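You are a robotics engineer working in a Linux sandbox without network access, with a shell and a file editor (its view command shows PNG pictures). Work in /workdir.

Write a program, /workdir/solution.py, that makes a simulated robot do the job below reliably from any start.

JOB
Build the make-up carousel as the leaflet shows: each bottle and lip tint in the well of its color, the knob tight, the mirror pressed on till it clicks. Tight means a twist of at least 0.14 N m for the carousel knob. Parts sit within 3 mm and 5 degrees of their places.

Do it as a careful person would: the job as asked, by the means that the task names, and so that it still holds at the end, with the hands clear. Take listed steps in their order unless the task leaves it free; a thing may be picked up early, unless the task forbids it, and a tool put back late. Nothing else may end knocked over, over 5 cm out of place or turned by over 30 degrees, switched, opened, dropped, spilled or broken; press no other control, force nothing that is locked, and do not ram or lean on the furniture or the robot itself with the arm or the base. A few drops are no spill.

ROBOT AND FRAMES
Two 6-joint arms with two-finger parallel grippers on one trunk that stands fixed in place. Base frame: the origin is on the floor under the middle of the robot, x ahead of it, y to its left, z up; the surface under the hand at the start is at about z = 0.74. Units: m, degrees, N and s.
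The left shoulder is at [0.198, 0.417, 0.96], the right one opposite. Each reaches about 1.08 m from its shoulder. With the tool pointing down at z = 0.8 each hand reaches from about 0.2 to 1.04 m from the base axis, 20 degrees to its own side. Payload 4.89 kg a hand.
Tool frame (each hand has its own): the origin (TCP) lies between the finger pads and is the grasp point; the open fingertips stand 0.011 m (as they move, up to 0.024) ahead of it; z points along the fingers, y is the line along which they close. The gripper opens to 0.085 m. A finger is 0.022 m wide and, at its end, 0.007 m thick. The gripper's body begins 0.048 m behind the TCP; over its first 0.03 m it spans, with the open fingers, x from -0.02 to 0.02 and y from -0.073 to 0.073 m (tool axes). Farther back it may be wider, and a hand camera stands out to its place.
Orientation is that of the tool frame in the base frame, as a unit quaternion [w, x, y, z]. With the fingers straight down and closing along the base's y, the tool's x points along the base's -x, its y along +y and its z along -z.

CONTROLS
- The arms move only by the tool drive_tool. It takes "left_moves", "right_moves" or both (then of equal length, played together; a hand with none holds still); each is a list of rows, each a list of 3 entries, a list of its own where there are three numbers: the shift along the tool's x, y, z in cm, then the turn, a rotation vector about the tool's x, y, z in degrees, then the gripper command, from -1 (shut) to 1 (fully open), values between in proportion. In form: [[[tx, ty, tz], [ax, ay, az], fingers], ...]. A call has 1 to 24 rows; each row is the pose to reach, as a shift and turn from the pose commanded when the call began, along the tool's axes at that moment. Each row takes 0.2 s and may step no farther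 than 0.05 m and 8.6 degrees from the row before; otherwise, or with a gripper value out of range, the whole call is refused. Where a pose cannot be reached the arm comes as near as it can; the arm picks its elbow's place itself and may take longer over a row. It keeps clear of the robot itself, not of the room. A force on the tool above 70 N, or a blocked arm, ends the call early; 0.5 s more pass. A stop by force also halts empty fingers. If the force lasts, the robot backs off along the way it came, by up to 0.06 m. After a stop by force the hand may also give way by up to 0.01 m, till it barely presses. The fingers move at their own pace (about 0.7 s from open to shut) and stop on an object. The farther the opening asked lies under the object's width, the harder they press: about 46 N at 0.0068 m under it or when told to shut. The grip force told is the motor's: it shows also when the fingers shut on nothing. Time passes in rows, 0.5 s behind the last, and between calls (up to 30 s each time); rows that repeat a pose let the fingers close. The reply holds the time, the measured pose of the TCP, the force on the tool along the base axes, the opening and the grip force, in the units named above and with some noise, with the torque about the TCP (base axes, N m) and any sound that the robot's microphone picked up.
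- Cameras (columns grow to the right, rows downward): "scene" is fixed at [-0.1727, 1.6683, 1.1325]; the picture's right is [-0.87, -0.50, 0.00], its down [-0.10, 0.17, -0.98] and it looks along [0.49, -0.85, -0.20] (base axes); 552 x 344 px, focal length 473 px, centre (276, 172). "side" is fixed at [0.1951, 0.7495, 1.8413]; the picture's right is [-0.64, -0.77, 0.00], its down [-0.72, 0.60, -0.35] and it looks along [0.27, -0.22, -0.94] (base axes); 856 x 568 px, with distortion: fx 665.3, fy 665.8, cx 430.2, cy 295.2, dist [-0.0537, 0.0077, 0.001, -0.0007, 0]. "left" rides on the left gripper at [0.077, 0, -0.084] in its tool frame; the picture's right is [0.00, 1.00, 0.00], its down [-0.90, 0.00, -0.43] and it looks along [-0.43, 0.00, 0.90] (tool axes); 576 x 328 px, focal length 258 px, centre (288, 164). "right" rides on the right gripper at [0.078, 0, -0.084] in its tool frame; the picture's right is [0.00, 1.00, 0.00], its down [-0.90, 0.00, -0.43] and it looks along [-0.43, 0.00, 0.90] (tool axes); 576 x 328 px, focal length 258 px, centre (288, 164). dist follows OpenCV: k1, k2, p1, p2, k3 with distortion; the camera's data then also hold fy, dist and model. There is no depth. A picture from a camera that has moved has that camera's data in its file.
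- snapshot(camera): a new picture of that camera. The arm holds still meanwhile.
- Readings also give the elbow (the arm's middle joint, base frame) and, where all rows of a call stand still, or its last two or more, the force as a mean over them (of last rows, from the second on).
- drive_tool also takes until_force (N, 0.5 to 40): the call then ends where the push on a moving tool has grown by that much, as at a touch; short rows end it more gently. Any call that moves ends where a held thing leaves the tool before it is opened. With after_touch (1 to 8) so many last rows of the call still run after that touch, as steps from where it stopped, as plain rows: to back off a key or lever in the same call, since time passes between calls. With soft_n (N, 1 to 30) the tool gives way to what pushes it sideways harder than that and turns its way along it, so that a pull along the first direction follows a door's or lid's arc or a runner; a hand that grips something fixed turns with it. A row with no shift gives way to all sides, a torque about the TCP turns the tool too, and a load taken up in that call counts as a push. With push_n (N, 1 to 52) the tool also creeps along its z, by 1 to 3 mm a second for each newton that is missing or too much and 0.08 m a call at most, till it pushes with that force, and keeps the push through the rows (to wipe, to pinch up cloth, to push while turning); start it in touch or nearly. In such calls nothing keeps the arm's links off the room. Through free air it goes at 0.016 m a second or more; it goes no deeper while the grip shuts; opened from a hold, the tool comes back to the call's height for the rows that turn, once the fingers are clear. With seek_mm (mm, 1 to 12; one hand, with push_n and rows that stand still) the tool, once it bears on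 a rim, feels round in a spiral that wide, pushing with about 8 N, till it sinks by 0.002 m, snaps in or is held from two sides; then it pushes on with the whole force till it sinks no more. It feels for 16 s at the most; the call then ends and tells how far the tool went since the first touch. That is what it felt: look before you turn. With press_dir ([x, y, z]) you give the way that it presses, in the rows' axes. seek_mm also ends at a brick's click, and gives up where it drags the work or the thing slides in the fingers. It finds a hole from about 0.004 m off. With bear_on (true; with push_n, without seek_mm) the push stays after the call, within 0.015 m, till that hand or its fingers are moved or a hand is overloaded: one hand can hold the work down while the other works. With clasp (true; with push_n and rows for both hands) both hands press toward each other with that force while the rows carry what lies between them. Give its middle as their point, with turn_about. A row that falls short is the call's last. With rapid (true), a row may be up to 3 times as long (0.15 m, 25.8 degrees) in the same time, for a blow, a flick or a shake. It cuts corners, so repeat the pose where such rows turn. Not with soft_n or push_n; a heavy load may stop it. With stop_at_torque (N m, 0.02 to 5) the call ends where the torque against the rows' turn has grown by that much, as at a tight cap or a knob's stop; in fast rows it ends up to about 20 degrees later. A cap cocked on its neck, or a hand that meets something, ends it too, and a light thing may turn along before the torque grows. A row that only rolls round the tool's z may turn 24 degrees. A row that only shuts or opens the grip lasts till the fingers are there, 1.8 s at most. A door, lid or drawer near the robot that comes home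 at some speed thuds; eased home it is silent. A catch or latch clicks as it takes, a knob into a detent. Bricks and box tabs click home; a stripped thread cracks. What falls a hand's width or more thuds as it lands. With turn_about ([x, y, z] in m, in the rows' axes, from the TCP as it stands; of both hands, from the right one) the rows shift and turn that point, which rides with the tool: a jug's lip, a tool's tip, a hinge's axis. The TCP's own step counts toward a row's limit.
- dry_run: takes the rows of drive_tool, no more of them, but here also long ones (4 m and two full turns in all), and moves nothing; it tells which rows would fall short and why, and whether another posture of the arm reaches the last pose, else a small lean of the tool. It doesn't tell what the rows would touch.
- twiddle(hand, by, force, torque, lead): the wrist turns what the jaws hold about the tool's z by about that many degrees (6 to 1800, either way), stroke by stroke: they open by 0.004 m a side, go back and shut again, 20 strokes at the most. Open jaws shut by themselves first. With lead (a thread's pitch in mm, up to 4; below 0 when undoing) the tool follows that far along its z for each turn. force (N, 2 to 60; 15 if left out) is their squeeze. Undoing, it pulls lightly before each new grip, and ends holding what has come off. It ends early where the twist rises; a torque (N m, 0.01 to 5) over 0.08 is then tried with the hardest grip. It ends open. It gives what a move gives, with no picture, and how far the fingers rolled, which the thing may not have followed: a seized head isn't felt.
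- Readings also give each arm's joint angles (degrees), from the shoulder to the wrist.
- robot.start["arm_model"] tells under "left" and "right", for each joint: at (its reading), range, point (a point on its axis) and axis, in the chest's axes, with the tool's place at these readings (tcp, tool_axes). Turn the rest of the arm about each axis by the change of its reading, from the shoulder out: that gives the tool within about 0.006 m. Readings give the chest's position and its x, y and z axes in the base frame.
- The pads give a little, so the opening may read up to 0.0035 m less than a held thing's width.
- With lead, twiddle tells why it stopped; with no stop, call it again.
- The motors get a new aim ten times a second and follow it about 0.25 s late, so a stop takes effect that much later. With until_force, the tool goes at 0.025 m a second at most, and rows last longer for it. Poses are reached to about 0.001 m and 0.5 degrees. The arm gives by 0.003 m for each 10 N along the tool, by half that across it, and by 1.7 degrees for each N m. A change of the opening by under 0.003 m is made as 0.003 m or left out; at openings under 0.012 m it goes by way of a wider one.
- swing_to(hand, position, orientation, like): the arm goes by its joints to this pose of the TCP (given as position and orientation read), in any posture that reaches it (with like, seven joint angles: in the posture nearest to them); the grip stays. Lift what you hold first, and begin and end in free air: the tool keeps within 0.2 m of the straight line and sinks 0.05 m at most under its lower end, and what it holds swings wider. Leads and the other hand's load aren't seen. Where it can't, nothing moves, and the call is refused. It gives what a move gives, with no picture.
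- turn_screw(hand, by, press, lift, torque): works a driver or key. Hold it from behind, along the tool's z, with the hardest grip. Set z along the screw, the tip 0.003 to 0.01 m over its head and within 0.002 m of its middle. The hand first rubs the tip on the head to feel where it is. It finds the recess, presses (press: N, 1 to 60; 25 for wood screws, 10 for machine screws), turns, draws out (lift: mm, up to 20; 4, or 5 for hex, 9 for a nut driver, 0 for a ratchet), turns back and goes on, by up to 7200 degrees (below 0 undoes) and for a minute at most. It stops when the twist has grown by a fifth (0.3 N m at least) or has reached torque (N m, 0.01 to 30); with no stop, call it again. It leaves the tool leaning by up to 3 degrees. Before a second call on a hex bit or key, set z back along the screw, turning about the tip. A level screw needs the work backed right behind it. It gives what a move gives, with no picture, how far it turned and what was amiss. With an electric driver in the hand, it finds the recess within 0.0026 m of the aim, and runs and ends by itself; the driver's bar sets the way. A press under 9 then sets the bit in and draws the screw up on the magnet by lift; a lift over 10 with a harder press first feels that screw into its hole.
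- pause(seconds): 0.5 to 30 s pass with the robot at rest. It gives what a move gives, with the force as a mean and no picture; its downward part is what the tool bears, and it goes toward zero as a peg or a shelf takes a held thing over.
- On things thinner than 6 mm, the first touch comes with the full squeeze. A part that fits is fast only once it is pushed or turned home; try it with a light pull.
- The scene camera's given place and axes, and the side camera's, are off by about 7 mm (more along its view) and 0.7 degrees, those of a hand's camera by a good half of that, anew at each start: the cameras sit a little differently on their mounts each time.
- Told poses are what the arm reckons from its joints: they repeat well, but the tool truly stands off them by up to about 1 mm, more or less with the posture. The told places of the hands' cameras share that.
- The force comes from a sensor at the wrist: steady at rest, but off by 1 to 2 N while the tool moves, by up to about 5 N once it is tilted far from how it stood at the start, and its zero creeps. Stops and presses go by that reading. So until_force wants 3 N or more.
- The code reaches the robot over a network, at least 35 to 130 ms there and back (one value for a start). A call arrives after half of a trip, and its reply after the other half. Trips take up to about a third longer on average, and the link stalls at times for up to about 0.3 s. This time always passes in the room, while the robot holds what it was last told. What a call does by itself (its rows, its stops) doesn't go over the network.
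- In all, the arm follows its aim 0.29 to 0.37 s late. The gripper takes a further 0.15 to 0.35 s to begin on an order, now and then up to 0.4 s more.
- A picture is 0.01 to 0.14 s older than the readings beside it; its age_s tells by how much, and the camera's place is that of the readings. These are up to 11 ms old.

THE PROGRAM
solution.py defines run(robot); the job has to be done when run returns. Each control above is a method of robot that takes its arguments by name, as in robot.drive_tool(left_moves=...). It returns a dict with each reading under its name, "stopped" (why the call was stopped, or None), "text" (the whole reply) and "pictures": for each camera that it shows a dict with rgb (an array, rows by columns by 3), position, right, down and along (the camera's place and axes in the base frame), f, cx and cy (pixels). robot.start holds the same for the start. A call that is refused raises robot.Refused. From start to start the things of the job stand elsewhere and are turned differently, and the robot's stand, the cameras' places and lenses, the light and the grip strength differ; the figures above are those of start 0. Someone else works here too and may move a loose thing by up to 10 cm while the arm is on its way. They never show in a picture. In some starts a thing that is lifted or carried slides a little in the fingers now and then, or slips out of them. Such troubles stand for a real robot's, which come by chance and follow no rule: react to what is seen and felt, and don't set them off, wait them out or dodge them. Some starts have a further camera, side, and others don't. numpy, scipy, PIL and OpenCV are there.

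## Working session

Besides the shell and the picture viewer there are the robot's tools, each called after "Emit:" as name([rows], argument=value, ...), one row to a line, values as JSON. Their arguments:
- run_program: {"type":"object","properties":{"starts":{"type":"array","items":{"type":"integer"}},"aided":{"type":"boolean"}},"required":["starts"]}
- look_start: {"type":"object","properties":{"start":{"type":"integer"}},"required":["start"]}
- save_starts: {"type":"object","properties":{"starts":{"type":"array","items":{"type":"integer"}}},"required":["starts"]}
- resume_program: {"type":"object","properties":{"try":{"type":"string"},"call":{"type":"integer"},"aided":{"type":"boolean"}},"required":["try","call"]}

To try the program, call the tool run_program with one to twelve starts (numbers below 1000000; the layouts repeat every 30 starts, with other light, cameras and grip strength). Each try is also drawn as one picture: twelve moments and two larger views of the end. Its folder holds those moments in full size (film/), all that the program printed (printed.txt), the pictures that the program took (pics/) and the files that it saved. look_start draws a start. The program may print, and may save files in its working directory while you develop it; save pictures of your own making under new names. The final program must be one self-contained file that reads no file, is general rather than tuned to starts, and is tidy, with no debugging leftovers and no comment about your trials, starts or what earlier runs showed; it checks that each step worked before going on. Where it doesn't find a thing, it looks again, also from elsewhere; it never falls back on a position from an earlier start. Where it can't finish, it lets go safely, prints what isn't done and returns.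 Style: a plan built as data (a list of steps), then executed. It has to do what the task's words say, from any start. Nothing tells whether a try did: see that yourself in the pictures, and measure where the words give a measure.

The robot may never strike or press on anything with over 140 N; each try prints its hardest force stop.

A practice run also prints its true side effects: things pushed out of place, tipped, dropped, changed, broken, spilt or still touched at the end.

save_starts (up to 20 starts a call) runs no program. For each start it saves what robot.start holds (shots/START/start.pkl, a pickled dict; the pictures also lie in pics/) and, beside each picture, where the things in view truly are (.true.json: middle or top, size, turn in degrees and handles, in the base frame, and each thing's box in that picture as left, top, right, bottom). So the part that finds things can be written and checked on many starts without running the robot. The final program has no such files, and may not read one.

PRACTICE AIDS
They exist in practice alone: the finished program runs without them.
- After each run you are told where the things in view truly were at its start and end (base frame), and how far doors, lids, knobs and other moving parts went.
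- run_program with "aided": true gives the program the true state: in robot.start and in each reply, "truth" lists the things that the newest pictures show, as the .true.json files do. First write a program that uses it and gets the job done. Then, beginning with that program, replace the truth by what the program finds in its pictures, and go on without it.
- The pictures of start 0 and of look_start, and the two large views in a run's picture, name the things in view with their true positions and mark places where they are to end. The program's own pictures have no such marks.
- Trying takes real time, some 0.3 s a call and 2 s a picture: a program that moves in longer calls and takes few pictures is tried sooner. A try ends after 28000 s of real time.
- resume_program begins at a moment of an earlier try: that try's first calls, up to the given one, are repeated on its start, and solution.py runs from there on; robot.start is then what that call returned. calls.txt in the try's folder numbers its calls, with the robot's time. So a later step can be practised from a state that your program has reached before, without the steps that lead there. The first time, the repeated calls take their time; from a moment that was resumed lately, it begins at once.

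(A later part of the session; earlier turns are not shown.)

```bash
cd /workdir && ls -la src exp && wc -l src/*.py && cat build.sh && cat src/a_geometry.py
```

```text
exp:
total 84
drwxr-xr-x  2 agent agent 4096 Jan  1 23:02 .
drwxr-xr-x 10 agent agent 4096 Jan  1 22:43 ..
-rw-r--r--  1 agent agent  695 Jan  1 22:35 d1.py
-rw-r--r--  1 agent agent  605 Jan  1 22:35 d2.py
-rw-r--r--  1 agent agent 4496 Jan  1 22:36 d3.py
-rw-r--r--  1 agent agent 1560 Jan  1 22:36 d4.py
-rw-r--r--  1 agent agent 1779 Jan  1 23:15 det.py
-rw-r--r--  1 agent agent 3089 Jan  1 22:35 dims.py
-rw-r--r--  1 agent agent 1611 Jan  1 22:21 e1.py
-rw-r--r--  1 agent agent 1465 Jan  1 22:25 e2.py
-rw-r--r--  1 agent agent 1539 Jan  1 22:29 e3.py
-rw-r--r--  1 agent agent 1822 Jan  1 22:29 e3b.py
-rw-r--r--  1 agent agent 2164 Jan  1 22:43 e4.py
-rw-r--r--  1 agent agent  490 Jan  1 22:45 e5.py
-rw-r--r--  1 agent agent  994 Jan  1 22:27 g.py
-rw-r--r--  1 agent agent 4260 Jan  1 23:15 lib.py
-rw-r--r--  1 agent agent  347 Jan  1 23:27 q.py
-rw-r--r--  1 agent agent 1045 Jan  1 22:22 show.py
-rw-r--r--  1 agent agent 1739 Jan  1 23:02 t1.py

src:
total 80
drwxr-xr-x  2 agent agent  4096 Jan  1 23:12 .
drwxr-xr-x 10 agent agent  4096 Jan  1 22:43 ..
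-rw-r--r--  1 agent agent  7567 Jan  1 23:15 a_geometry.py
-rw-r--r--  1 agent agent  5606 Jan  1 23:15 b_parts.py
-rw-r--r--  1 agent agent  4544 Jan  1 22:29 c_gripper.py
-rw-r--r--  1 agent agent 16208 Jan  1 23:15 d_fit.py
-rw-r--r--  1 agent agent  3230 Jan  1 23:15 f_scene.py
-rw-r--r--  1 agent agent  9334 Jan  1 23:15 g_hand.py
-rw-r--r--  1 agent agent 13211 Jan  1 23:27 h_search.py
  199 src/a_geometry.py
  118 src/b_parts.py
  103 src/c_gripper.py
  315 src/d_fit.py
   75 src/f_scene.py
  198 src/g_hand.py
  256 src/h_search.py
 1264 total
#!/bin/sh
# usage: build.sh [extra files appended]
cd /workdir && cat src/*.py "$@" > solution.py && python3 -m py_compile solution.py
import functools
import itertools
import math
from dataclasses import dataclass, field, replace

import cv2
import numpy as np
from scipy import ndimage
from scipy.spatial import KDTree
from scipy.spatial.transform import Rotation

# ---------------------------------------------------------------------------
# Frames and solids
# ---------------------------------------------------------------------------

MM = 0.001
UP = np.array([0.0, 0.0, 1.0])
BOX_CORNERS = np.array(list(itertools.product((-1.0, 1.0), repeat=3)))
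RIM_POINTS = np.array([[np.cos(a), np.sin(a), z] for a in np.arange(20) * np.pi / 10 for z in (-1, 1)])


def unit(vector):
    vector = np.asarray(vector, float)
    return vector / (np.linalg.norm(vector, axis=-1, keepdims=True) + 1e-12)


def turn(x=0.0, y=0.0, z=0.0):
    """The rotation matrix of a rotation vector in degrees."""
    return cv2.Rodrigues(np.radians([float(x), float(y), float(z)]))[0]


def turn_of(matrix):
    """The rotation vector of a rotation matrix, in degrees."""
    return Rotation.from_matrix(matrix).as_rotvec(degrees=True)


def turn_onto(source, target):
    """The shortest rotation that takes one direction to another."""
    return Rotation.align_vectors([target], [source])[0].as_matrix()


def angle_between(a, b):
    return float(np.degrees(np.arccos(np.clip(unit(a) @ unit(b), -1.0, 1.0))))


def bearing_of(vector):
    return float(np.degrees(np.arctan2(vector[1], vector[0])))


def toward(degrees):
    return np.array([np.cos(np.radians(degrees)), np.sin(np.radians(degrees)), 0.0])


def wrap(degrees, period=360.0):
    return (degrees + period / 2) % period - period / 2


def flat_distance(a, b):
    return float(np.hypot(a[0] - b[0], a[1] - b[1]))


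class Pose:
    """A rigid frame: its origin p and its axes, the columns of R."""

    def __init__(self, p=(0.0, 0.0, 0.0), R=None):
        self.p = np.array(p, float)
        self.R = np.eye(3) if R is None else np.array(R, float)

    def __matmul__(self, other):
        if isinstance(other, Pose):
            return Pose(self.p + self.R @ other.p, self.R @ other.R)
        return np.asarray(other, float) @ self.R.T + self.p

    @property
    def inverse(self):
        return Pose(-self.R.T @ self.p, self.R.T)

    @property
    def axis(self):
        return self.R[:, 2]

    @property
    def tilt(self):
        return angle_between(self.axis, UP)

    def moved(self, shift):
        return Pose(self.p + shift, self.R)

    def raised(self, height):
        return self.moved(UP * height)

    def turned(self, rotation, about):
        return Pose(about + rotation @ (self.p - about), rotation @ self.R)

    def blend(self, other, share):
        rotation = turn(*(turn_of(self.R.T @ other.R) * share))
        return Pose(self.p + (other.p - self.p) * share, self.R @ rotation)

    def gap(self, other):
        """Distance and angle to another frame."""
        return (float(np.linalg.norm(other.p - self.p)),
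                float(np.linalg.norm(turn_of(self.R.T @ other.R))))


@dataclass
class Piece:
    """A cylinder about its z or a box, with its paint and the edges that show well."""
    pose: Pose
    half: np.ndarray
    round: bool
    paint: str = ""
    edges: str = ""

    def corners(self, grow=0.0):
        """The corners of the box, or points round both rims of the cylinder."""
        return self.pose @ ((RIM_POINTS if self.round else BOX_CORNERS) * (self.half + grow))


def cylinder(radius, low, high, paint="", edges="", at=(0.0, 0.0), axes=None):
    """A cylinder in millimetres; edges names its top rim, bottom rim and sides (t, b, s)."""
    frame = Pose(np.array([*at, 0.0][:3]) * MM, axes)
    return Piece(frame @ Pose([0, 0, (low + high) / 2 * MM]),
                 np.array([radius, radius, (high - low) / 2]) * MM, True, paint, edges)


def box(xs, ys, zs, paint="", edges="", frame=None):
    """A box from three ranges in millimetres; edges names those along x, y and z."""
    spans = np.sort(np.array([xs, ys, zs], float)) * MM
    return Piece((frame or Pose()) @ Pose(spans.mean(1)), (spans[:, 1] - spans[:, 0]) / 2,
                 False, paint, edges)


class Solids:
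    """Pieces, each in its place, laid out for ray casting and distance queries."""

    def __init__(self, *placed):
        poses = [pose @ piece.pose for pose, pieces in placed for piece in pieces]
        self.pieces = [piece for _, pieces in placed for piece in pieces]
        self.p = np.array([pose.p for pose in poses]).reshape(-1, 3)
        self.R = np.array([pose.R for pose in poses]).reshape(-1, 3, 3)
        self.half = np.array([piece.half for piece in self.pieces]).reshape(-1, 3)
        self.round = np.array([piece.round for piece in self.pieces], bool)

    def distance(self, points):
        """Signed distance of each point to the nearest piece."""
        local = np.abs((points[None] - self.p[:, None]) @ self.R)
        radial = np.hypot(local[self.round, :, 0], local[self.round, :, 1])
        local[self.round, :, 0], local[self.round, :, 1] = radial, 0.0
        out = local - self.half[:, None]
        outside = np.sqrt((np.maximum(out, 0.0) ** 2).sum(2))
        return (outside + np.minimum(out.max(2), 0.0)).min(0, initial=np.inf)

    def cast(self, origin, rays, grow=0.0):
        """Where each ray first meets a piece, in lengths of the ray, and which piece."""
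        if not self.pieces:
            return np.full(len(rays), np.inf), np.zeros(len(rays), int)
        half = np.maximum(self.half + grow, 1e-6)[:, None]
        start = (origin - self.p)[:, None] @ self.R
        way = rays[None] @ self.R + 1e-12
        ends = (-half - start) / way, (half - start) / way
        enter, leave = np.minimum(*ends), np.maximum(*ends)
        enter, leave = enter.max(2), leave.min(2)
        o, d = start[self.round, :, :2], way[self.round, :, :2]
        a, b = (d * d).sum(2), (o * d).sum(2)
        square = b * b - a * ((o * o).sum(2) - half[self.round, :, 0] ** 2)
        root = np.sqrt(np.maximum(square, 0.0))
        enter[self.round] = np.maximum(enter[self.round],
                                       np.where(square > 0, (-b - root) / a, np.inf))
        leave[self.round] = np.minimum(leave[self.round], (root - b) / a)
        depth = np.where((enter < leave) & (enter > 0), enter, np.inf)
        return depth.min(0), depth.argmin(0)

    def lowest(self, frame=Pose()):
        """The height of the lowest point, with the pieces given in that frame."""
        drop = np.abs(frame.R[2] @ self.R) * self.half
        across = np.where(self.round, np.hypot(drop[:, 0], drop[:, 1]), drop[:, 0] + drop[:, 1])
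        return float(((frame @ self.p)[:, 2] - across - drop[:, 2]).min())


def extent_of(pieces):
    """A radius about their frame's origin that holds all the pieces."""
    return max(math.hypot(*piece.pose.p) + math.hypot(*piece.half[piece.round:]) for piece in pieces)


def surface_points(pieces, spacing):
    """Points that cover the surfaces of the pieces."""
    clouds = []
    for piece in pieces:
        ticks = [np.linspace(-h, h, int(np.ceil(2 * h / spacing)) + 1) for h in piece.half]
        grid = np.stack(np.meshgrid(*ticks), -1).reshape(-1, 3)
        grid = grid[(np.abs(grid) >= piece.half - 1e-9).any(1)]
        if piece.round:
            square = np.abs(grid[:, :2]).max(1, keepdims=True)
            grid[:, :2] = unit(grid[:, :2]) * square
        clouds.append(piece.pose @ grid)
    cloud = np.vstack(clouds)
    return cloud[np.unique(np.round(cloud / (0.6 * spacing)), axis=0, return_index=True)[1]]
```

```bash
cd /workdir && cat src/b_parts.py src/c_gripper.py
```

```text
# ---------------------------------------------------------------------------
# The parts of the kit. Each frame stands in the middle of the part's underside.
# ---------------------------------------------------------------------------

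BOTTLES = ("red", "teal", "yellow", "blue")
TINTS = ("pink", "orange", "purple", "brown")
KIT = ("foot", "bearing", "large tier", *["divider"] * 4, *[f"{colour} bottle" for colour in BOTTLES], "spacer",
       "small tier", "washer", "knob", *[f"{colour} tint" for colour in TINTS], "mirror")
TABLE_LEVEL, TRAY_THICKNESS = 0.740, 0.008
PLATE = 5.2
SLOT_RADIUS = 57.0
MIRROR_RADIUS, MIRROR_CENTRE = 24.4, 41.0
WELLS = {colour: toward(45 + 90 * i)[:2] * 63.5 for i, colour in enumerate(BOTTLES)}
WELLS |= {colour: toward(90 * i)[:2] * 38.0 for i, colour in enumerate(TINTS)}


def bore(radius, level, at=(0.0, 0.0), paint=""):
    """The rim of a hole in a top face."""
    return cylinder(radius, level, level + 0.02, paint, "t", at)


def slot_pieces(index):
    frame = Pose(R=turn(z=90 * index))
    return [box((35, 81), (side * 2.35, side * 5.35), (PLATE, 16.5), "cream", "x", frame)
            for side in (-1, 1)] + [
        box((start, start + 3), (-5.3, 5.3), (PLATE, 15), "cream", "", frame)
        for start in (25.5, 85.6)]


def well_pieces(colours, radius, top):
    return [cylinder(radius, PLATE, top, colour, "tbs", WELLS[colour]) for colour in colours]


@dataclass
class Shape:
    """A kind of part.

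    symmetry: the turn about its axis after which it looks the same, 0 for a round part.
    flips: either end may be up. tilts: the tilts at which it can rest.
    """
    pieces: list
    height: float
    symmetry: float = 0.0
    flips: bool = False
    tilts: tuple = (0,)

    def __post_init__(self):
        self.cloud = surface_points(self.pieces, 4 * MM)
        self.middle = UP * self.height / 2
        self.radius = float(np.hypot(self.cloud[:, 0], self.cloud[:, 1]).max())
        self.shiny = {piece.paint for piece in self.pieces} <= {"gold", "steel", ""}
        self.extent = float(np.linalg.norm(self.cloud - self.middle, axis=1).max())

    def stances(self):
        """Its poses at rest, with its middle over the origin."""
        poses = [Pose(-turn(x=tilt) @ self.middle, turn(x=tilt)) for tilt in self.tilts]
        poses = [pose.raised(-Solids((pose, self.pieces)).lowest()) for pose in poses]
        return [Pose() if pose.tilt < 1 else pose for pose in poses]


SHAPES = {
    "foot": Shape([cylinder(70, 0, 17.4, "marble", "tb"), cylinder(4.7, 17.4, 148, "", "s"),
                   cylinder(3.9, 148, 160.3, "", "ts")], 0.1615),
    "bearing": Shape([cylinder(23.8, 0, 8.6, "steel", "tb"), bore(5.1, 8.6)], 0.009, 0, True, (0, 15)),
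    "large tier": Shape([cylinder(91.5, 0, PLATE, "cream", "t"), cylinder(12.6, PLATE, 33.6, "cream", "ts"),
                         bore(5.1, 33.6), *well_pieces(BOTTLES, 16.6, 15.0),
                         *[piece for i in range(4) for piece in slot_pieces(i)]], 0.034, 360),
    "divider": Shape([box((-28, 28), (-2, 2), (5, 45), "rose", "z"),
                      box((-23, 23), (-2, 2), (0, 50), "rose", "x")], 0.050, 180, True, (0, 90)),
    "spacer": Shape([cylinder(12.7, 0, 45.9, "gold", "tbs"), bore(6.7, 45.9)], 0.046, 0, True, (0, 90)),
    "small tier": Shape([cylinder(53.5, 0, PLATE, "cream", "t"), cylinder(12.8, PLATE, 37.7, "cream", "ts"),
                         bore(5.2, 37.7), *well_pieces(TINTS, 11.9, 16.0)], 0.038, 360),
    "washer": Shape([cylinder(12.8, 0, 1.5, "iron", "t"), bore(4.4, 1.5)], 0.0015, 0, True),
    "knob": Shape([cylinder(14.9, 0, 15.7, "gold", "tbs"), cylinder(12, 15.7, 19.2, "gold"),
                   cylinder(4.8, 19.2, 29.2, "gold", "ts"), bore(4.2, -0.02)], 0.0295, tilts=(0, 22, 90, 127)),
    "mirror": Shape([cylinder(9.4, 0, 13.3, "gold", "tbs"), cylinder(5, 13.3, 18, "gold"),
                     cylinder(MIRROR_RADIUS, -2.7, 2.7, "gold", "tb", (0, 0, MIRROR_CENTRE), turn(x=90))],
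                    0.0655, 180, tilts=(97,)),
    "cup": Shape([cylinder(12.3, 0, 6, "shade", "tb"), bore(9.6, 6)], 0.006),
    "peg": Shape([cylinder(4.2, 0, 10, "shade", "tbs")], 0.010),
    "pedestal": Shape([cylinder(8, 0, 8.8), cylinder(4.2, 8.8, 14.8, "", "t")], 0.015),
    "rack": Shape([box((-35, 35), (side * 2.4, side * 6.4), (0, 10)) for side in (-1, 1)], 0.010, 180),
}
SHAPES |= {f"{colour} bottle": Shape([cylinder(13.7, 1.5, 28, colour, "bs"), cylinder(11.5, 28, 33.6, colour),
                                      cylinder(7.85, 33.6, 61.3, "black", "tbs")], 0.062, tilts=(0, 90))
           for colour in BOTTLES}
SHAPES |= {f"{colour} tint": Shape([cylinder(8.5, 0, 22, "gold", "bs"), cylinder(9, 22, 65.4, colour, "tbs")],
                                   0.066, tilts=(0, 90))
           for colour in TINTS}

# Parts that come on a stand, with the height at which they rest on it.
STANDS = {"divider": ("rack", 0.0), "washer": ("pedestal", 8.8 * MM)}
SHAPES |= {f"{kind} on {stand}": Shape(
    [replace(piece, pose=piece.pose.raised(height)) for piece in SHAPES[kind].pieces] + SHAPES[stand].pieces,
    SHAPES[kind].height + height, SHAPES[kind].symmetry) for kind, (stand, height) in STANDS.items()}


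@dataclass(eq=False)
class Thing:
    """A part as the program believes it to stand."""
    kind: str
    pose: Pose
    score: float = 0.0
    host: "Thing" = None

    @property
    def shape(self):
        return SHAPES[self.kind]

    @property
    def placed(self):
        return self.pose, self.shape.pieces

    @property
    def middle(self):
        return self.pose @ self.shape.middle


# ---------------------------------------------------------------------------
# The gripper's shape and the arm's kinematics
# ---------------------------------------------------------------------------

FULL_OPENING = 0.085
CAMERA_ON_TOOL = Pose([0.077, 0.0, -0.084],
                      np.array([[0, 1, 0], unit([-0.903, 0, -0.43]), unit([-0.43, 0, 0.903])]).T)


def tool_axes(heading, lean=0.0):
    """Fingers down, the camera looking toward heading; lean tips the fingers that way too."""
    return turn(z=heading) @ np.diag([-1.0, 1.0, -1.0]) @ turn(y=-lean)


def heading_of(axes):
    return bearing_of(axes[:, 1]) - 90.0


def tip_reach(opening):
    """How far the fingertips stand ahead of the TCP."""
    return float(np.sqrt(0.057 ** 2 - (opening / 2 - 0.0055) ** 2)) - 0.033


def link(start, end, width, thickness):
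    """A bar between two points (y, z) of the plane in which the fingers move."""
    along = np.subtract(end, start)
    frame = Pose(np.array([0, *start]) * MM, turn(x=-np.degrees(np.arctan2(*along))))
    return box((-width / 2, width / 2), (-thickness / 2, thickness / 2),
               (-3, np.linalg.norm(along) + 3), frame=frame)


def finger_pads(opening):
    face, tip = opening / 2 / MM, tip_reach(opening) / MM
    return [box((-11, 11), (side * face, side * (face + 7)), (tip - 37.5, tip))
            for side in (-1, 1)]


def gripper_pieces(opening):
    face, tip = opening / 2 / MM, tip_reach(opening) / MM
    elbow = 56 + 0.25 * face, -63 - 0.55 * face
    pieces = finger_pads(opening) + [
        box((-19, 19), (-30, 30), (-100, -48)),
        box((-14, 14), (-62, 62), (-100, -62)),
        cylinder(39, -290, -99),
        box((-54, -30), (-17, 17), (-122, -83)),
        box((-14, 14), (-14, 14), (-29, -2), frame=CAMERA_ON_TOOL),
        box((35, 75), (-7, 7), (-125, -101))]
    for side in (-1, 1):
        pieces += [
            box((-10, 10), (side * (face + 7), side * (face + 14)), (tip - 45, tip - 7)),
            box((-15, 15), (side * (face + 2), side * (face + 31)), (tip - 55, tip - 40)),
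            link((side * elbow[0], elbow[1]), (side * (face + 25), tip - 47), 30, 14),
            link((side * 13.5, -78), (side * (face + 8), tip - 45), 38, 12)]
    return pieces


class Kinematics:
    """Closed-form inverse kinematics of one arm, with its elbow up and its wrist outward."""
    UPPER_ARM, FOREARM, OFFSET, WRIST, TOOL = 0.425, 0.392, 0.134, 0.1, 0.242
    NEAREST = 0.29
    ELBOW_RANGE, WRIST_RANGE, ROLL_RANGE = (14.0, 156.0), (25.0, 155.0), 168.0

    def __init__(self, start, side):
        model = start["arm_model"][side]
        self.base = np.add(model["point"][0], start["chest position"])
        self.sense = model["axis"][0][2]

    def wrist_centre(self, pose):
        return pose.p - self.TOOL * pose.axis

    def solve(self, pose):
        """Six joint angles and the places of shoulder, elbow and wrist joints, or None."""
        wrist = self.wrist_centre(pose) - self.base
        radius = np.hypot(wrist[0], wrist[1])
        if radius < self.NEAREST:
            return None
        swing = bearing_of(wrist) - self.sense * np.degrees(np.arcsin(self.OFFSET / radius))
        out, left = toward(swing), toward(swing + 90)
        hinge = unit(np.cross(pose.axis, left))
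        reach = wrist - self.WRIST * hinge
        x, z = reach @ out, reach[2]
        cosine = ((x * x + z * z - self.UPPER_ARM ** 2 - self.FOREARM ** 2)
                  / (2 * self.UPPER_ARM * self.FOREARM))
        if abs(cosine) > 1:
            return None
        elbow = np.arccos(cosine)
        lift = np.arctan2(x, z) - np.arctan2(self.FOREARM * np.sin(elbow),
                                             self.UPPER_ARM + self.FOREARM * cosine)
        joints = np.degrees([
            self.sense * np.radians(swing), lift, elbow,
            lift + elbow - np.arctan2(-hinge[2], hinge @ out),
            np.arccos(self.sense * pose.axis @ left),
            self.sense * np.arctan2(pose.R[:, 1] @ hinge, -pose.R[:, 0] @ hinge)])
        if not (self.ELBOW_RANGE[0] < joints[2] < self.ELBOW_RANGE[1]
                and self.WRIST_RANGE[0] < joints[4] < self.WRIST_RANGE[1]
                and abs(joints[5]) < self.ROLL_RANGE and joints[3] < 260):
            return None
        bend = self.UPPER_ARM * (np.sin(lift) * out + np.cos(lift) * UP)
        beside = self.sense * self.OFFSET * left
        return joints, self.base + np.array([beside, bend + beside, bend, reach - beside,
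                                             reach, wrist])
```

```bash
cd /workdir && cat src/d_fit.py src/f_scene.py
```

```text
# ---------------------------------------------------------------------------
# Pictures, and fitting a part's edges to them
# ---------------------------------------------------------------------------

EDGE_CHANNELS = np.array([[0.30, 0.45, 0.15], [0.70, -0.70, 0.0], [-0.30, -0.30, 0.60]], np.float32)
FAINT_EDGE = 2.0
DIRECTIONS = 12


TRAY_HUE = np.array([0.08, 0.23])

# Each paint against the tray, in logarithms: the corners of its patch of hues (red and blue
# over green), the spread about that patch, and its range of brightness.
PAINTS = {
    "tray": ([(0.0, -0.04), (0.0, 0.02)], 0.04, (-0.9, 0.4)),
    "wood": ([(0.02, -0.37), (0.11, -0.56)], 0.035, (-0.4, 0.7)),
    "shade": ([(0.0, -0.12), (0.0, 0.04)], 0.05, (-1.6, -0.4)),
    "marble": ([(-0.06, -0.20), (-0.05, -0.27)], 0.04, (0.15, 1.2)),
    "cream": ([(-0.03, -0.29), (0.01, -0.37)], 0.04, (-0.2, 0.9)),
    "steel": ([(-0.08, -0.20), (-0.04, -0.34)], 0.04, (-0.6, 1.2)),
    "iron": ([(-0.04, -0.10), (-0.05, -0.33)], 0.04, (-1.1, -0.3)),
    "black": ([(-0.03, -0.08), (-0.04, -0.30)], 0.07, (-2.5, -0.55)),
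    "rose": ([(0.19, -0.21), (0.27, -0.25)], 0.05, (-0.7, 0.7)),
    "gold": ([(0.17, -0.3), (0.26, -0.6), (0.32, -1.2), (0.2, -1.1), (0.0, -0.7), (-0.04, -0.48), (0.14, -0.5)],
             0.035, (-1.1, 1.0)),
    "red": ([(0.85, -0.2), (1.9, -0.2), (1.9, 0.05), (0.95, 0.0)], 0.09, (-1.6, -0.1)),
    "teal": ([(-0.50, -0.18), (-2.00, -0.24)], 0.12, (-1.4, 0.4)),
    "yellow": ([(0.14, -1.00), (0.13, -2.30)], 0.09, (-0.8, 0.5)),
    "blue": ([(-0.17, 0.30), (-0.55, 0.80)], 0.11, (-1.5, 0.3)),
    "pink": ([(0.45, 0.00), (0.78, 0.10)], 0.08, (-0.6, 0.7)),
    "orange": ([(0.55, -0.75), (0.70, -1.40)], 0.11, (-0.8, 0.5)),
    "purple": ([(0.38, 0.35), (0.70, 0.85)], 0.11, (-1.4, 0.4)),
    "brown": ([(0.33, -0.27), (0.47, -0.38), (0.52, -0.6), (0.36, -0.55)], 0.04, (-1.7, -0.2)),
}


@functools.cache
def hue_chart(name):
    """How much each hue, in hundredths from -2.5 on, looks like the paint."""
    corners, spread, _ = PAINTS[name]
    outside = np.ones((500, 500), np.uint8)
    cv2.fillPoly(outside, [np.round((np.array(corners) + 2.5) * 100).astype(np.int32)], 0)
    return np.exp(-0.5 * (cv2.distanceTransform(outside, cv2.DIST_L2, 5) / (100 * spread)) ** 2)


@dataclass
class Camera:
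    """What is learnt about a hand's camera: how it sits on its mount and how it shows the tray."""
    mount: Pose = field(default_factory=Pose)
    tray_colour: np.ndarray = field(default_factory=lambda: np.append(TRAY_HUE, 4.7))
    calibrated: bool = False


class View:
    """One picture of a hand's camera."""

    def __init__(self, picture, device, tool, opening, load=None):
        axes = np.array([picture["right"], picture["down"], picture["along"]]).T
        self.told = Pose(picture["position"], Rotation.from_matrix(axes).as_matrix())
        self.mount = device.mount
        self.tool, self.load = tool, load
        self.hand = [(tool, gripper_pieces(opening))] + ([load.placed] if load else [])
        self.focal = picture["f"]
        self.centre = np.array([picture["cx"], picture["cy"]]) - 0.5
        rgb = cv2.GaussianBlur(np.asarray(picture["rgb"], np.float32), (0, 0), 0.7)
        self.channels = rgb @ EDGE_CHANNELS.T
        self.size = np.array(rgb.shape[1::-1])
        logs = np.log(rgb + 6)
        colour = np.dstack([logs[..., [0, 2]] - logs[..., 1:2], np.log(rgb.mean(2) + 6)])
        on_tray = (np.linalg.norm(colour[..., :2] - TRAY_HUE, axis=2) < 0.1) & (colour[..., 2] > 3.9)
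        if on_tray.mean() > 0.05:
            device.tray_colour = np.median(colour[on_tray], 0)
        self.colour = colour - device.tray_colour.astype(np.float32)
        self.paints = {}

    @property
    def camera(self):
        return self.told @ self.mount

    def project(self, points):
        local = self.camera.inverse @ points
        return self.centre + self.focal * local[..., :2] / np.maximum(local[..., 2:], 1e-4)

    def rays(self, pixels):
        plane = (np.asarray(pixels, float) - self.centre) / self.focal
        return np.concatenate([plane, np.ones_like(plane[..., :1])], -1) @ self.camera.R.T

    def on_level(self, pixels, height):
        rays, origin = self.rays(pixels), self.camera.p
        return origin + rays * (height - origin[2]) / np.minimum(rays[..., 2:], -1e-3)

    def contains(self, pixels, border=4):
        return ((pixels > border) & (pixels < self.size - 1 - border)).all(-1)

    def paint(self, name):
        """How much each pixel looks like the paint, from 0 to 1."""
        if name not in self.paints:
            hue = cv2.remap(hue_chart(name), (self.colour[..., :2] + 2.5) * 100, None, cv2.INTER_LINEAR)
            beyond = self.colour[..., 2] - np.clip(self.colour[..., 2], *PAINTS[name][2])
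            self.paints[name] = hue * np.exp(-0.5 * (beyond / 0.15) ** 2)
            if name == "gold":
                self.paints[name] *= 1 - self.paint("wood")
        return self.paints[name]

    def edge_maps(self):
        """Thinned and blurred edges, one map for each direction, stacked below one another."""
        gx, gy = (cv2.Sobel(self.channels, -1, *order, ksize=3, scale=0.125) for order in ((1, 0), (0, 1)))
        xx, xy, yy = (gx * gx).sum(2), (gx * gy).sum(2), (gy * gy).sum(2)
        angle = 0.5 * np.arctan2(2 * xy, xx - yy)
        strength = np.sqrt(np.hypot(2 * xy, xx - yy))
        here = np.stack(np.meshgrid(*(np.arange(n, dtype=np.float32) for n in self.size)), -1)
        across = np.dstack([np.cos(angle), np.sin(angle)])
        beside = [cv2.remap(strength, here + side * across, None, cv2.INTER_LINEAR) for side in (-1, 1)]
        crest = (strength >= np.maximum(*beside)) * np.clip((strength - 0.4 * FAINT_EDGE) / (1.6 * FAINT_EDGE), 0, 1)
        off = [np.abs(wrap(np.degrees(angle) - 180 * k / DIRECTIONS, 180)) for k in range(DIRECTIONS)]
        maps = np.vstack([crest * np.clip((30 - each) / 15, 0, 1) for each in off]).astype(np.float32)
        return np.minimum(cv2.GaussianBlur(maps, (0, 0), 0.9) * 2.6, 1.0)

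    def edge_support(self, pixels, normals):
        """How well an edge of the right direction passes through each pixel, from 0 to 1."""
        direction = np.round(np.arctan2(normals[..., 1], normals[..., 0]) * DIRECTIONS / np.pi) % DIRECTIONS
        return sample(self.edge_maps, pixels + direction[..., None] * [0, self.size[1]])

    def pixels_around(self, thing, count):
        """A grid of about count by count pixels over the thing."""
        corners = self.project(thing.pose @ thing.shape.cloud[::5])
        low, high = np.maximum(corners.min(0) - 3, 1), np.minimum(corners.max(0) + 3, self.size - 2)
        step = max(1.0, np.sqrt(np.maximum(high - low, 0).prod()) / count)
        return np.stack(np.meshgrid(*(np.arange(a, b, step) for a, b in zip(low, high))), -1).reshape(-1, 2)

    def uncovered(self, things=()):
        """A mask of the pixels that neither the hand, its load nor these things cover."""
        mask = np.ones(self.size[::-1], np.float32)
        for pose, pieces in self.hand + [thing.placed for thing in things]:
            for piece in pieces:
                local = (self.camera.inverse @ pose) @ piece.corners(MM)
                if local[:, 2].min() > 0.005:
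                    corners = self.centre + self.focal * local[:, :2] / local[:, 2:]
                    cv2.fillConvexPoly(mask, cv2.convexHull(corners.round().astype(np.int32)), 0.0)
        return mask


def sample(image, pixels):
    """The image's values at fractional pixel positions."""
    flat = np.asarray(pixels, np.float32).reshape(-1, 2)
    grid = np.pad(flat, ((0, -len(flat) % 256 if len(flat) else 256), (0, 0))).reshape(-1, 256, 2)
    values = cv2.remap(image, grid, None, cv2.INTER_LINEAR, borderMode=cv2.BORDER_REPLICATE)
    channels = image.shape[2:]
    return values.reshape(-1, *channels)[:len(flat)].reshape(*np.shape(pixels)[:-1], *channels)


def piece_edges(piece, eye, spacing):
    """Points and directions along a piece's marked edges, in its own frame, seen from eye."""
    def line(start, end):
        count = max(2, int(np.linalg.norm(end - start) / spacing))
        shares = (np.arange(count)[:, None] + 0.5) / count
        return start + (end - start) * shares, np.tile(unit(end - start), (count, 1))

    if not piece.round:
        for index in [i for i, name in enumerate("xyz") if name in piece.edges]:
            for signs in itertools.product((-1, 1), repeat=2):
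                yield line(*(piece.half * np.insert(signs, index, end) for end in (-1, 1)))
        return
    radius, height = piece.half[0], piece.half[2]
    angles = np.linspace(0, 2 * np.pi, max(12, int(2 * np.pi * radius / spacing)), endpoint=False)
    ring = np.stack([np.cos(angles), np.sin(angles), 0 * angles], 1)
    for name, level in (("t", height), ("b", -height)):
        if name in piece.edges:
            yield ring * radius + UP * level, ring[:, [1, 0, 2]] * [-1, 1, 0]
    away = np.hypot(eye[0], eye[1])
    if "s" in piece.edges and away > 1.2 * radius:
        for side in (-1, 1):
            rim = toward(bearing_of(eye) + side * np.degrees(np.arccos(radius / away))) * radius
            yield line(rim - UP * height, rim + UP * height)


@dataclass
class Outline:
    """The edge points of a part that a view should show."""
    points: np.ndarray
    pixels: np.ndarray
    normals: np.ndarray
    share: float


def in_the_way(view, thing, others):
    """The gripper and those of the other placed parts that may hide some of the thing."""
    eye, middle = view.camera.p, thing.middle
    line = middle - eye
    near = view.hand[:1 if thing is view.load else 2]
    for pose, pieces in others:
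        along = np.clip((pose.p - eye) @ line / (line @ line), 0.0, 1.0)
        if np.linalg.norm(eye + along * line - pose.p) < thing.shape.extent + extent_of(pieces):
            near.append((pose, pieces))
    return Solids(*near)


def outline(view, thing, others=(), step=3.0):
    eye, pose = view.camera.p, thing.pose
    distance = np.linalg.norm(thing.middle - eye)
    if not view.contains(view.project(thing.middle), -view.focal * thing.shape.extent / distance):
        return Outline(np.zeros((0, 3)), np.zeros((0, 2)), np.zeros((0, 2)), 0.0)
    points, directions = [], []
    for piece in thing.shape.pieces:
        frame = pose @ piece.pose
        for where, along in piece_edges(piece, frame.inverse @ eye, step * distance / view.focal):
            points.append(frame @ where)
            directions.append(along @ frame.R.T)
    points, directions = np.vstack(points), np.vstack(directions)
    facing = Solids(thing.placed).cast(eye, points - eye, -0.12 * MM)[0] > 0.999
    points, directions = points[facing], directions[facing]
    pixels = view.project(points)
    along = view.project(points + directions * MM) - pixels
    free = in_the_way(view, thing, others).cast(eye, points - eye, 0.6 * MM)[0] > 0.985
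    keep = view.contains(pixels) & free
    return Outline(points[keep], pixels[keep], unit(along[keep])[:, ::-1] * [1, -1],
                   keep.sum() / max(1, len(keep)))


def edge_strength(view, pixels, normals):
    """How sharply the picture changes across the normals, less what it changes along them."""
    def change(way):
        step = sample(view.channels, pixels + way) - sample(view.channels, pixels - way)
        return np.linalg.norm(step, axis=-1) / 1.4

    return np.maximum(change(0.7 * normals) - 0.5 * change(0.7 * normals[..., ::-1] * [1, -1]), 0)


def nearest_edges(view, pixels, normals, reach):
    """For each outline point the offset to the picture's edge, and a weight for it."""
    offsets = np.arange(-reach - 0.5, reach + 0.75, 0.5)
    normals = normals[:, None]
    strength = edge_strength(view, pixels[:, None] + offsets[:, None] * normals, normals)
    before, here, after = strength[:, :-2], strength[:, 1:-1], strength[:, 2:]
    merit = np.where((here >= before) & (here > after) & (here > FAINT_EDGE),
                     np.sqrt(here) * np.exp(-(offsets[1:-1] / reach) ** 2), 0.0)
    best = np.arange(len(merit)), merit.argmax(1)
    bend = np.minimum(before[best] - 2 * here[best] + after[best], -1e-6)
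    offset = offsets[1:-1][best[1]] + 0.25 * np.clip((before[best] - after[best]) / bend, -2, 2)
    return offset, np.where(merit[best] > 0, np.minimum(here[best] / 8.0, 1.0), 0.0)


def best_shift(view, edges, reach):
    """The shift in pixels that lays the whole outline best on the picture's edges."""
    ticks = np.arange(-reach, reach + 0.5)
    shifts = np.stack(np.meshgrid(ticks, ticks), -1).reshape(-1, 2)
    merit = view.edge_support(edges.pixels + shifts[:, None], edges.normals).mean(1)
    return shifts[(merit * (1 - 0.1 * (shifts ** 2).sum(1) / reach ** 2)).argmax()]


def edge_equations(view, pose, edges, reach, shift):
    """Offsets to the picture's edges, their weights, and how they change with part and camera."""
    offset, weight = nearest_edges(view, edges.pixels + shift, edges.normals, reach)
    weight = weight / (1 + (offset / (0.35 * reach)) ** 2) ** 2
    camera = view.camera
    local = camera.inverse @ edges.points
    depth = local[:, 2:]
    slope = view.focal / depth * np.hstack(
        [edges.normals, -(edges.normals * local[:, :2]).sum(1, keepdims=True) / depth])
    world, degree = slope @ camera.R.T, np.pi / 180
    by_part = np.hstack([world, np.cross(edges.points - pose.p, world) * degree])
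    by_camera = -np.hstack([slope, np.cross(local, slope) * degree])
    return offset + edges.normals @ shift, weight, by_part, by_camera


class Tie:
    """How far a part may lie off a pose: in mm along and in degrees about a frame's axes."""

    def __init__(self, pose, shifts, turns, frame=None):
        frame = frame or Pose(pose.p)
        lever = np.cross(np.eye(3), frame.p - pose.p).T * np.pi / 180
        change = np.block([[frame.R.T, frame.R.T @ lever], [np.zeros((3, 3)), frame.R.T]])
        change /= np.append(np.multiply(shifts, MM), turns)[:, None]
        self.pose, self.stiffness = Pose(pose.p, pose.R), change.T @ change

    def pull(self, pose):
        return self.stiffness @ np.append(self.pose.p - pose.p, turn_of(self.pose.R @ pose.R.T))


def fit(things, ties, views, others=(), search=0, reaches=(3, 2, 1.5, 1.5), mount_tie=None):
    """Moves the things, and with a tie for it the camera's mount, till their edges fit the views.

    With search, two rounds first look that many pixels around for each outline as a whole.
    """
    mount, size = views[0].mount, 6 * len(things) + 6
    for wide, reach in [(search, 2.5), (search // 2, 2.5)][:2 * bool(search)] + [(0, r) for r in reaches]:
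        normal, right = np.zeros((size, size)), np.zeros(size)
        for index, (thing, tie) in enumerate(zip(things, ties)):
            own = np.arange(6) + 6 * index
            both = np.append(own, np.arange(size - 6, size))
            normal[np.ix_(own, own)] += tie.stiffness
            right[own] += tie.pull(thing.pose)
            around = [other.placed for other in [*things, *others] if other is not thing]
            for view in views:
                edges = outline(view, thing, around)
                if len(edges.points) < 10 or (wide and edges.share < 0.5):
                    continue
                shift = best_shift(view, edges, wide) if wide else np.zeros(2)
                offset, weight, *slopes = edge_equations(view, thing.pose, edges, reach, shift)
                slopes = np.hstack(slopes)
                normal[np.ix_(both, both)] += slopes.T @ (slopes * weight[:, None])
                right[both] += slopes.T @ (weight * offset)
        if mount_tie:
            normal[-6:, -6:] += mount_tie.stiffness
            right[-6:] += mount_tie.pull(mount)
            steps = np.linalg.solve(normal, right).reshape(-1, 6)
            corrected = mount @ Pose(steps[-1, :3], turn(*steps[-1, 3:]))
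            mount.p, mount.R = corrected.p, corrected.R
        else:
            steps = np.linalg.solve(normal[:-6, :-6], right[:-6]).reshape(-1, 6)
        for thing, step in zip(things, steps):
            thing.pose = Pose(thing.pose.p + step[:3], turn(*step[3:]) @ thing.pose.R)


# ---------------------------------------------------------------------------
# What the program knows of the table
# ---------------------------------------------------------------------------

LEAFLET_LENGTH, LEAFLET_LEAN = 0.32, 24.0


class Scene:
    def __init__(self):
        self.level = TABLE_LEVEL + TRAY_THICKNESS
        self.tray, self.tray_half = Pose(), np.zeros(2)
        self.tray_rim = self.leaflet = np.zeros((0, 3))
        self.things = []

    def set_tray(self, pose, half):
        self.tray, self.tray_half = pose, half
        corners = BOX_CORNERS[[0, 2, 6, 4, 0]] * [*half, 0]
        self.tray_rim = pose @ np.vstack([np.linspace(a, b, 160) for a, b in itertools.pairwise(corners)])

    def set_leaflet(self, left, right):
        """Covers the leaflet with points, given the ends of its lower edge."""
        back = np.cross(UP, unit(right - left))
        slope = np.cos(np.radians(LEAFLET_LEAN)) * UP + np.sin(np.radians(LEAFLET_LEAN)) * back
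        edge = np.linspace(left, right, 45) - 0.006 * back
        self.leaflet = np.vstack([edge + slope * rise for rise in np.arange(0, LEAFLET_LENGTH, 0.01)])

    def past_tray_edge(self, points):
        """How far outside the tray's outline the points lie; below zero on the tray."""
        return (np.abs((self.tray.inverse @ points)[..., :2]) - self.tray_half).max(-1)

    def ground(self, points):
        return self.level - TRAY_THICKNESS * (self.past_tray_edge(points) > 0)

    def besides(self, *things):
        return [thing for thing in self.things if thing not in things]

    def loose(self, kind=None):
        return [thing for thing in self.things
                if thing.host is None and thing.kind in KIT and kind in (None, thing.kind)]

    def one(self, kind):
        return next(thing for thing in self.things if thing.kind == kind)

    def missing(self):
        kinds = list(KIT)
        for thing in self.things:
            if thing.kind in kinds:
                kinds.remove(thing.kind)
        return kinds

    def riders(self, host):
        """All that has been put on the host, and on that in turn."""
        return [rider for thing in self.things if thing.host is host for rider in [thing, *self.riders(thing)]]

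    def relocate(self, thing, pose):
        change = pose @ thing.pose.inverse
        for each in [thing, *self.riders(thing)]:
            each.pose = change @ each.pose

    def obstacles(self, without=(), near=None):
        points = np.vstack([self.leaflet, self.tray_rim]
                           + [thing.pose @ thing.shape.cloud for thing in self.besides(*without)])
        return points if near is None else points[np.linalg.norm(points - near, axis=1) < 0.36]


def clearance(solids, frame, obstacles, within=0.02):
    """The least distance from solids, given in a frame, to obstacle points."""
    local = frame.inverse @ obstacles
    extent = (np.abs(solids.R) @ solids.half[..., None])[..., 0] + within
    low, high = solids.p - extent, solids.p + extent
    local = local[((local > low.min(0)) & (local < high.max(0))).all(1)]
    near = ((local > low[:, None]) & (local < high[:, None])).all(2).any(0)
    return float(solids.distance(local[near]).min(initial=within))
```

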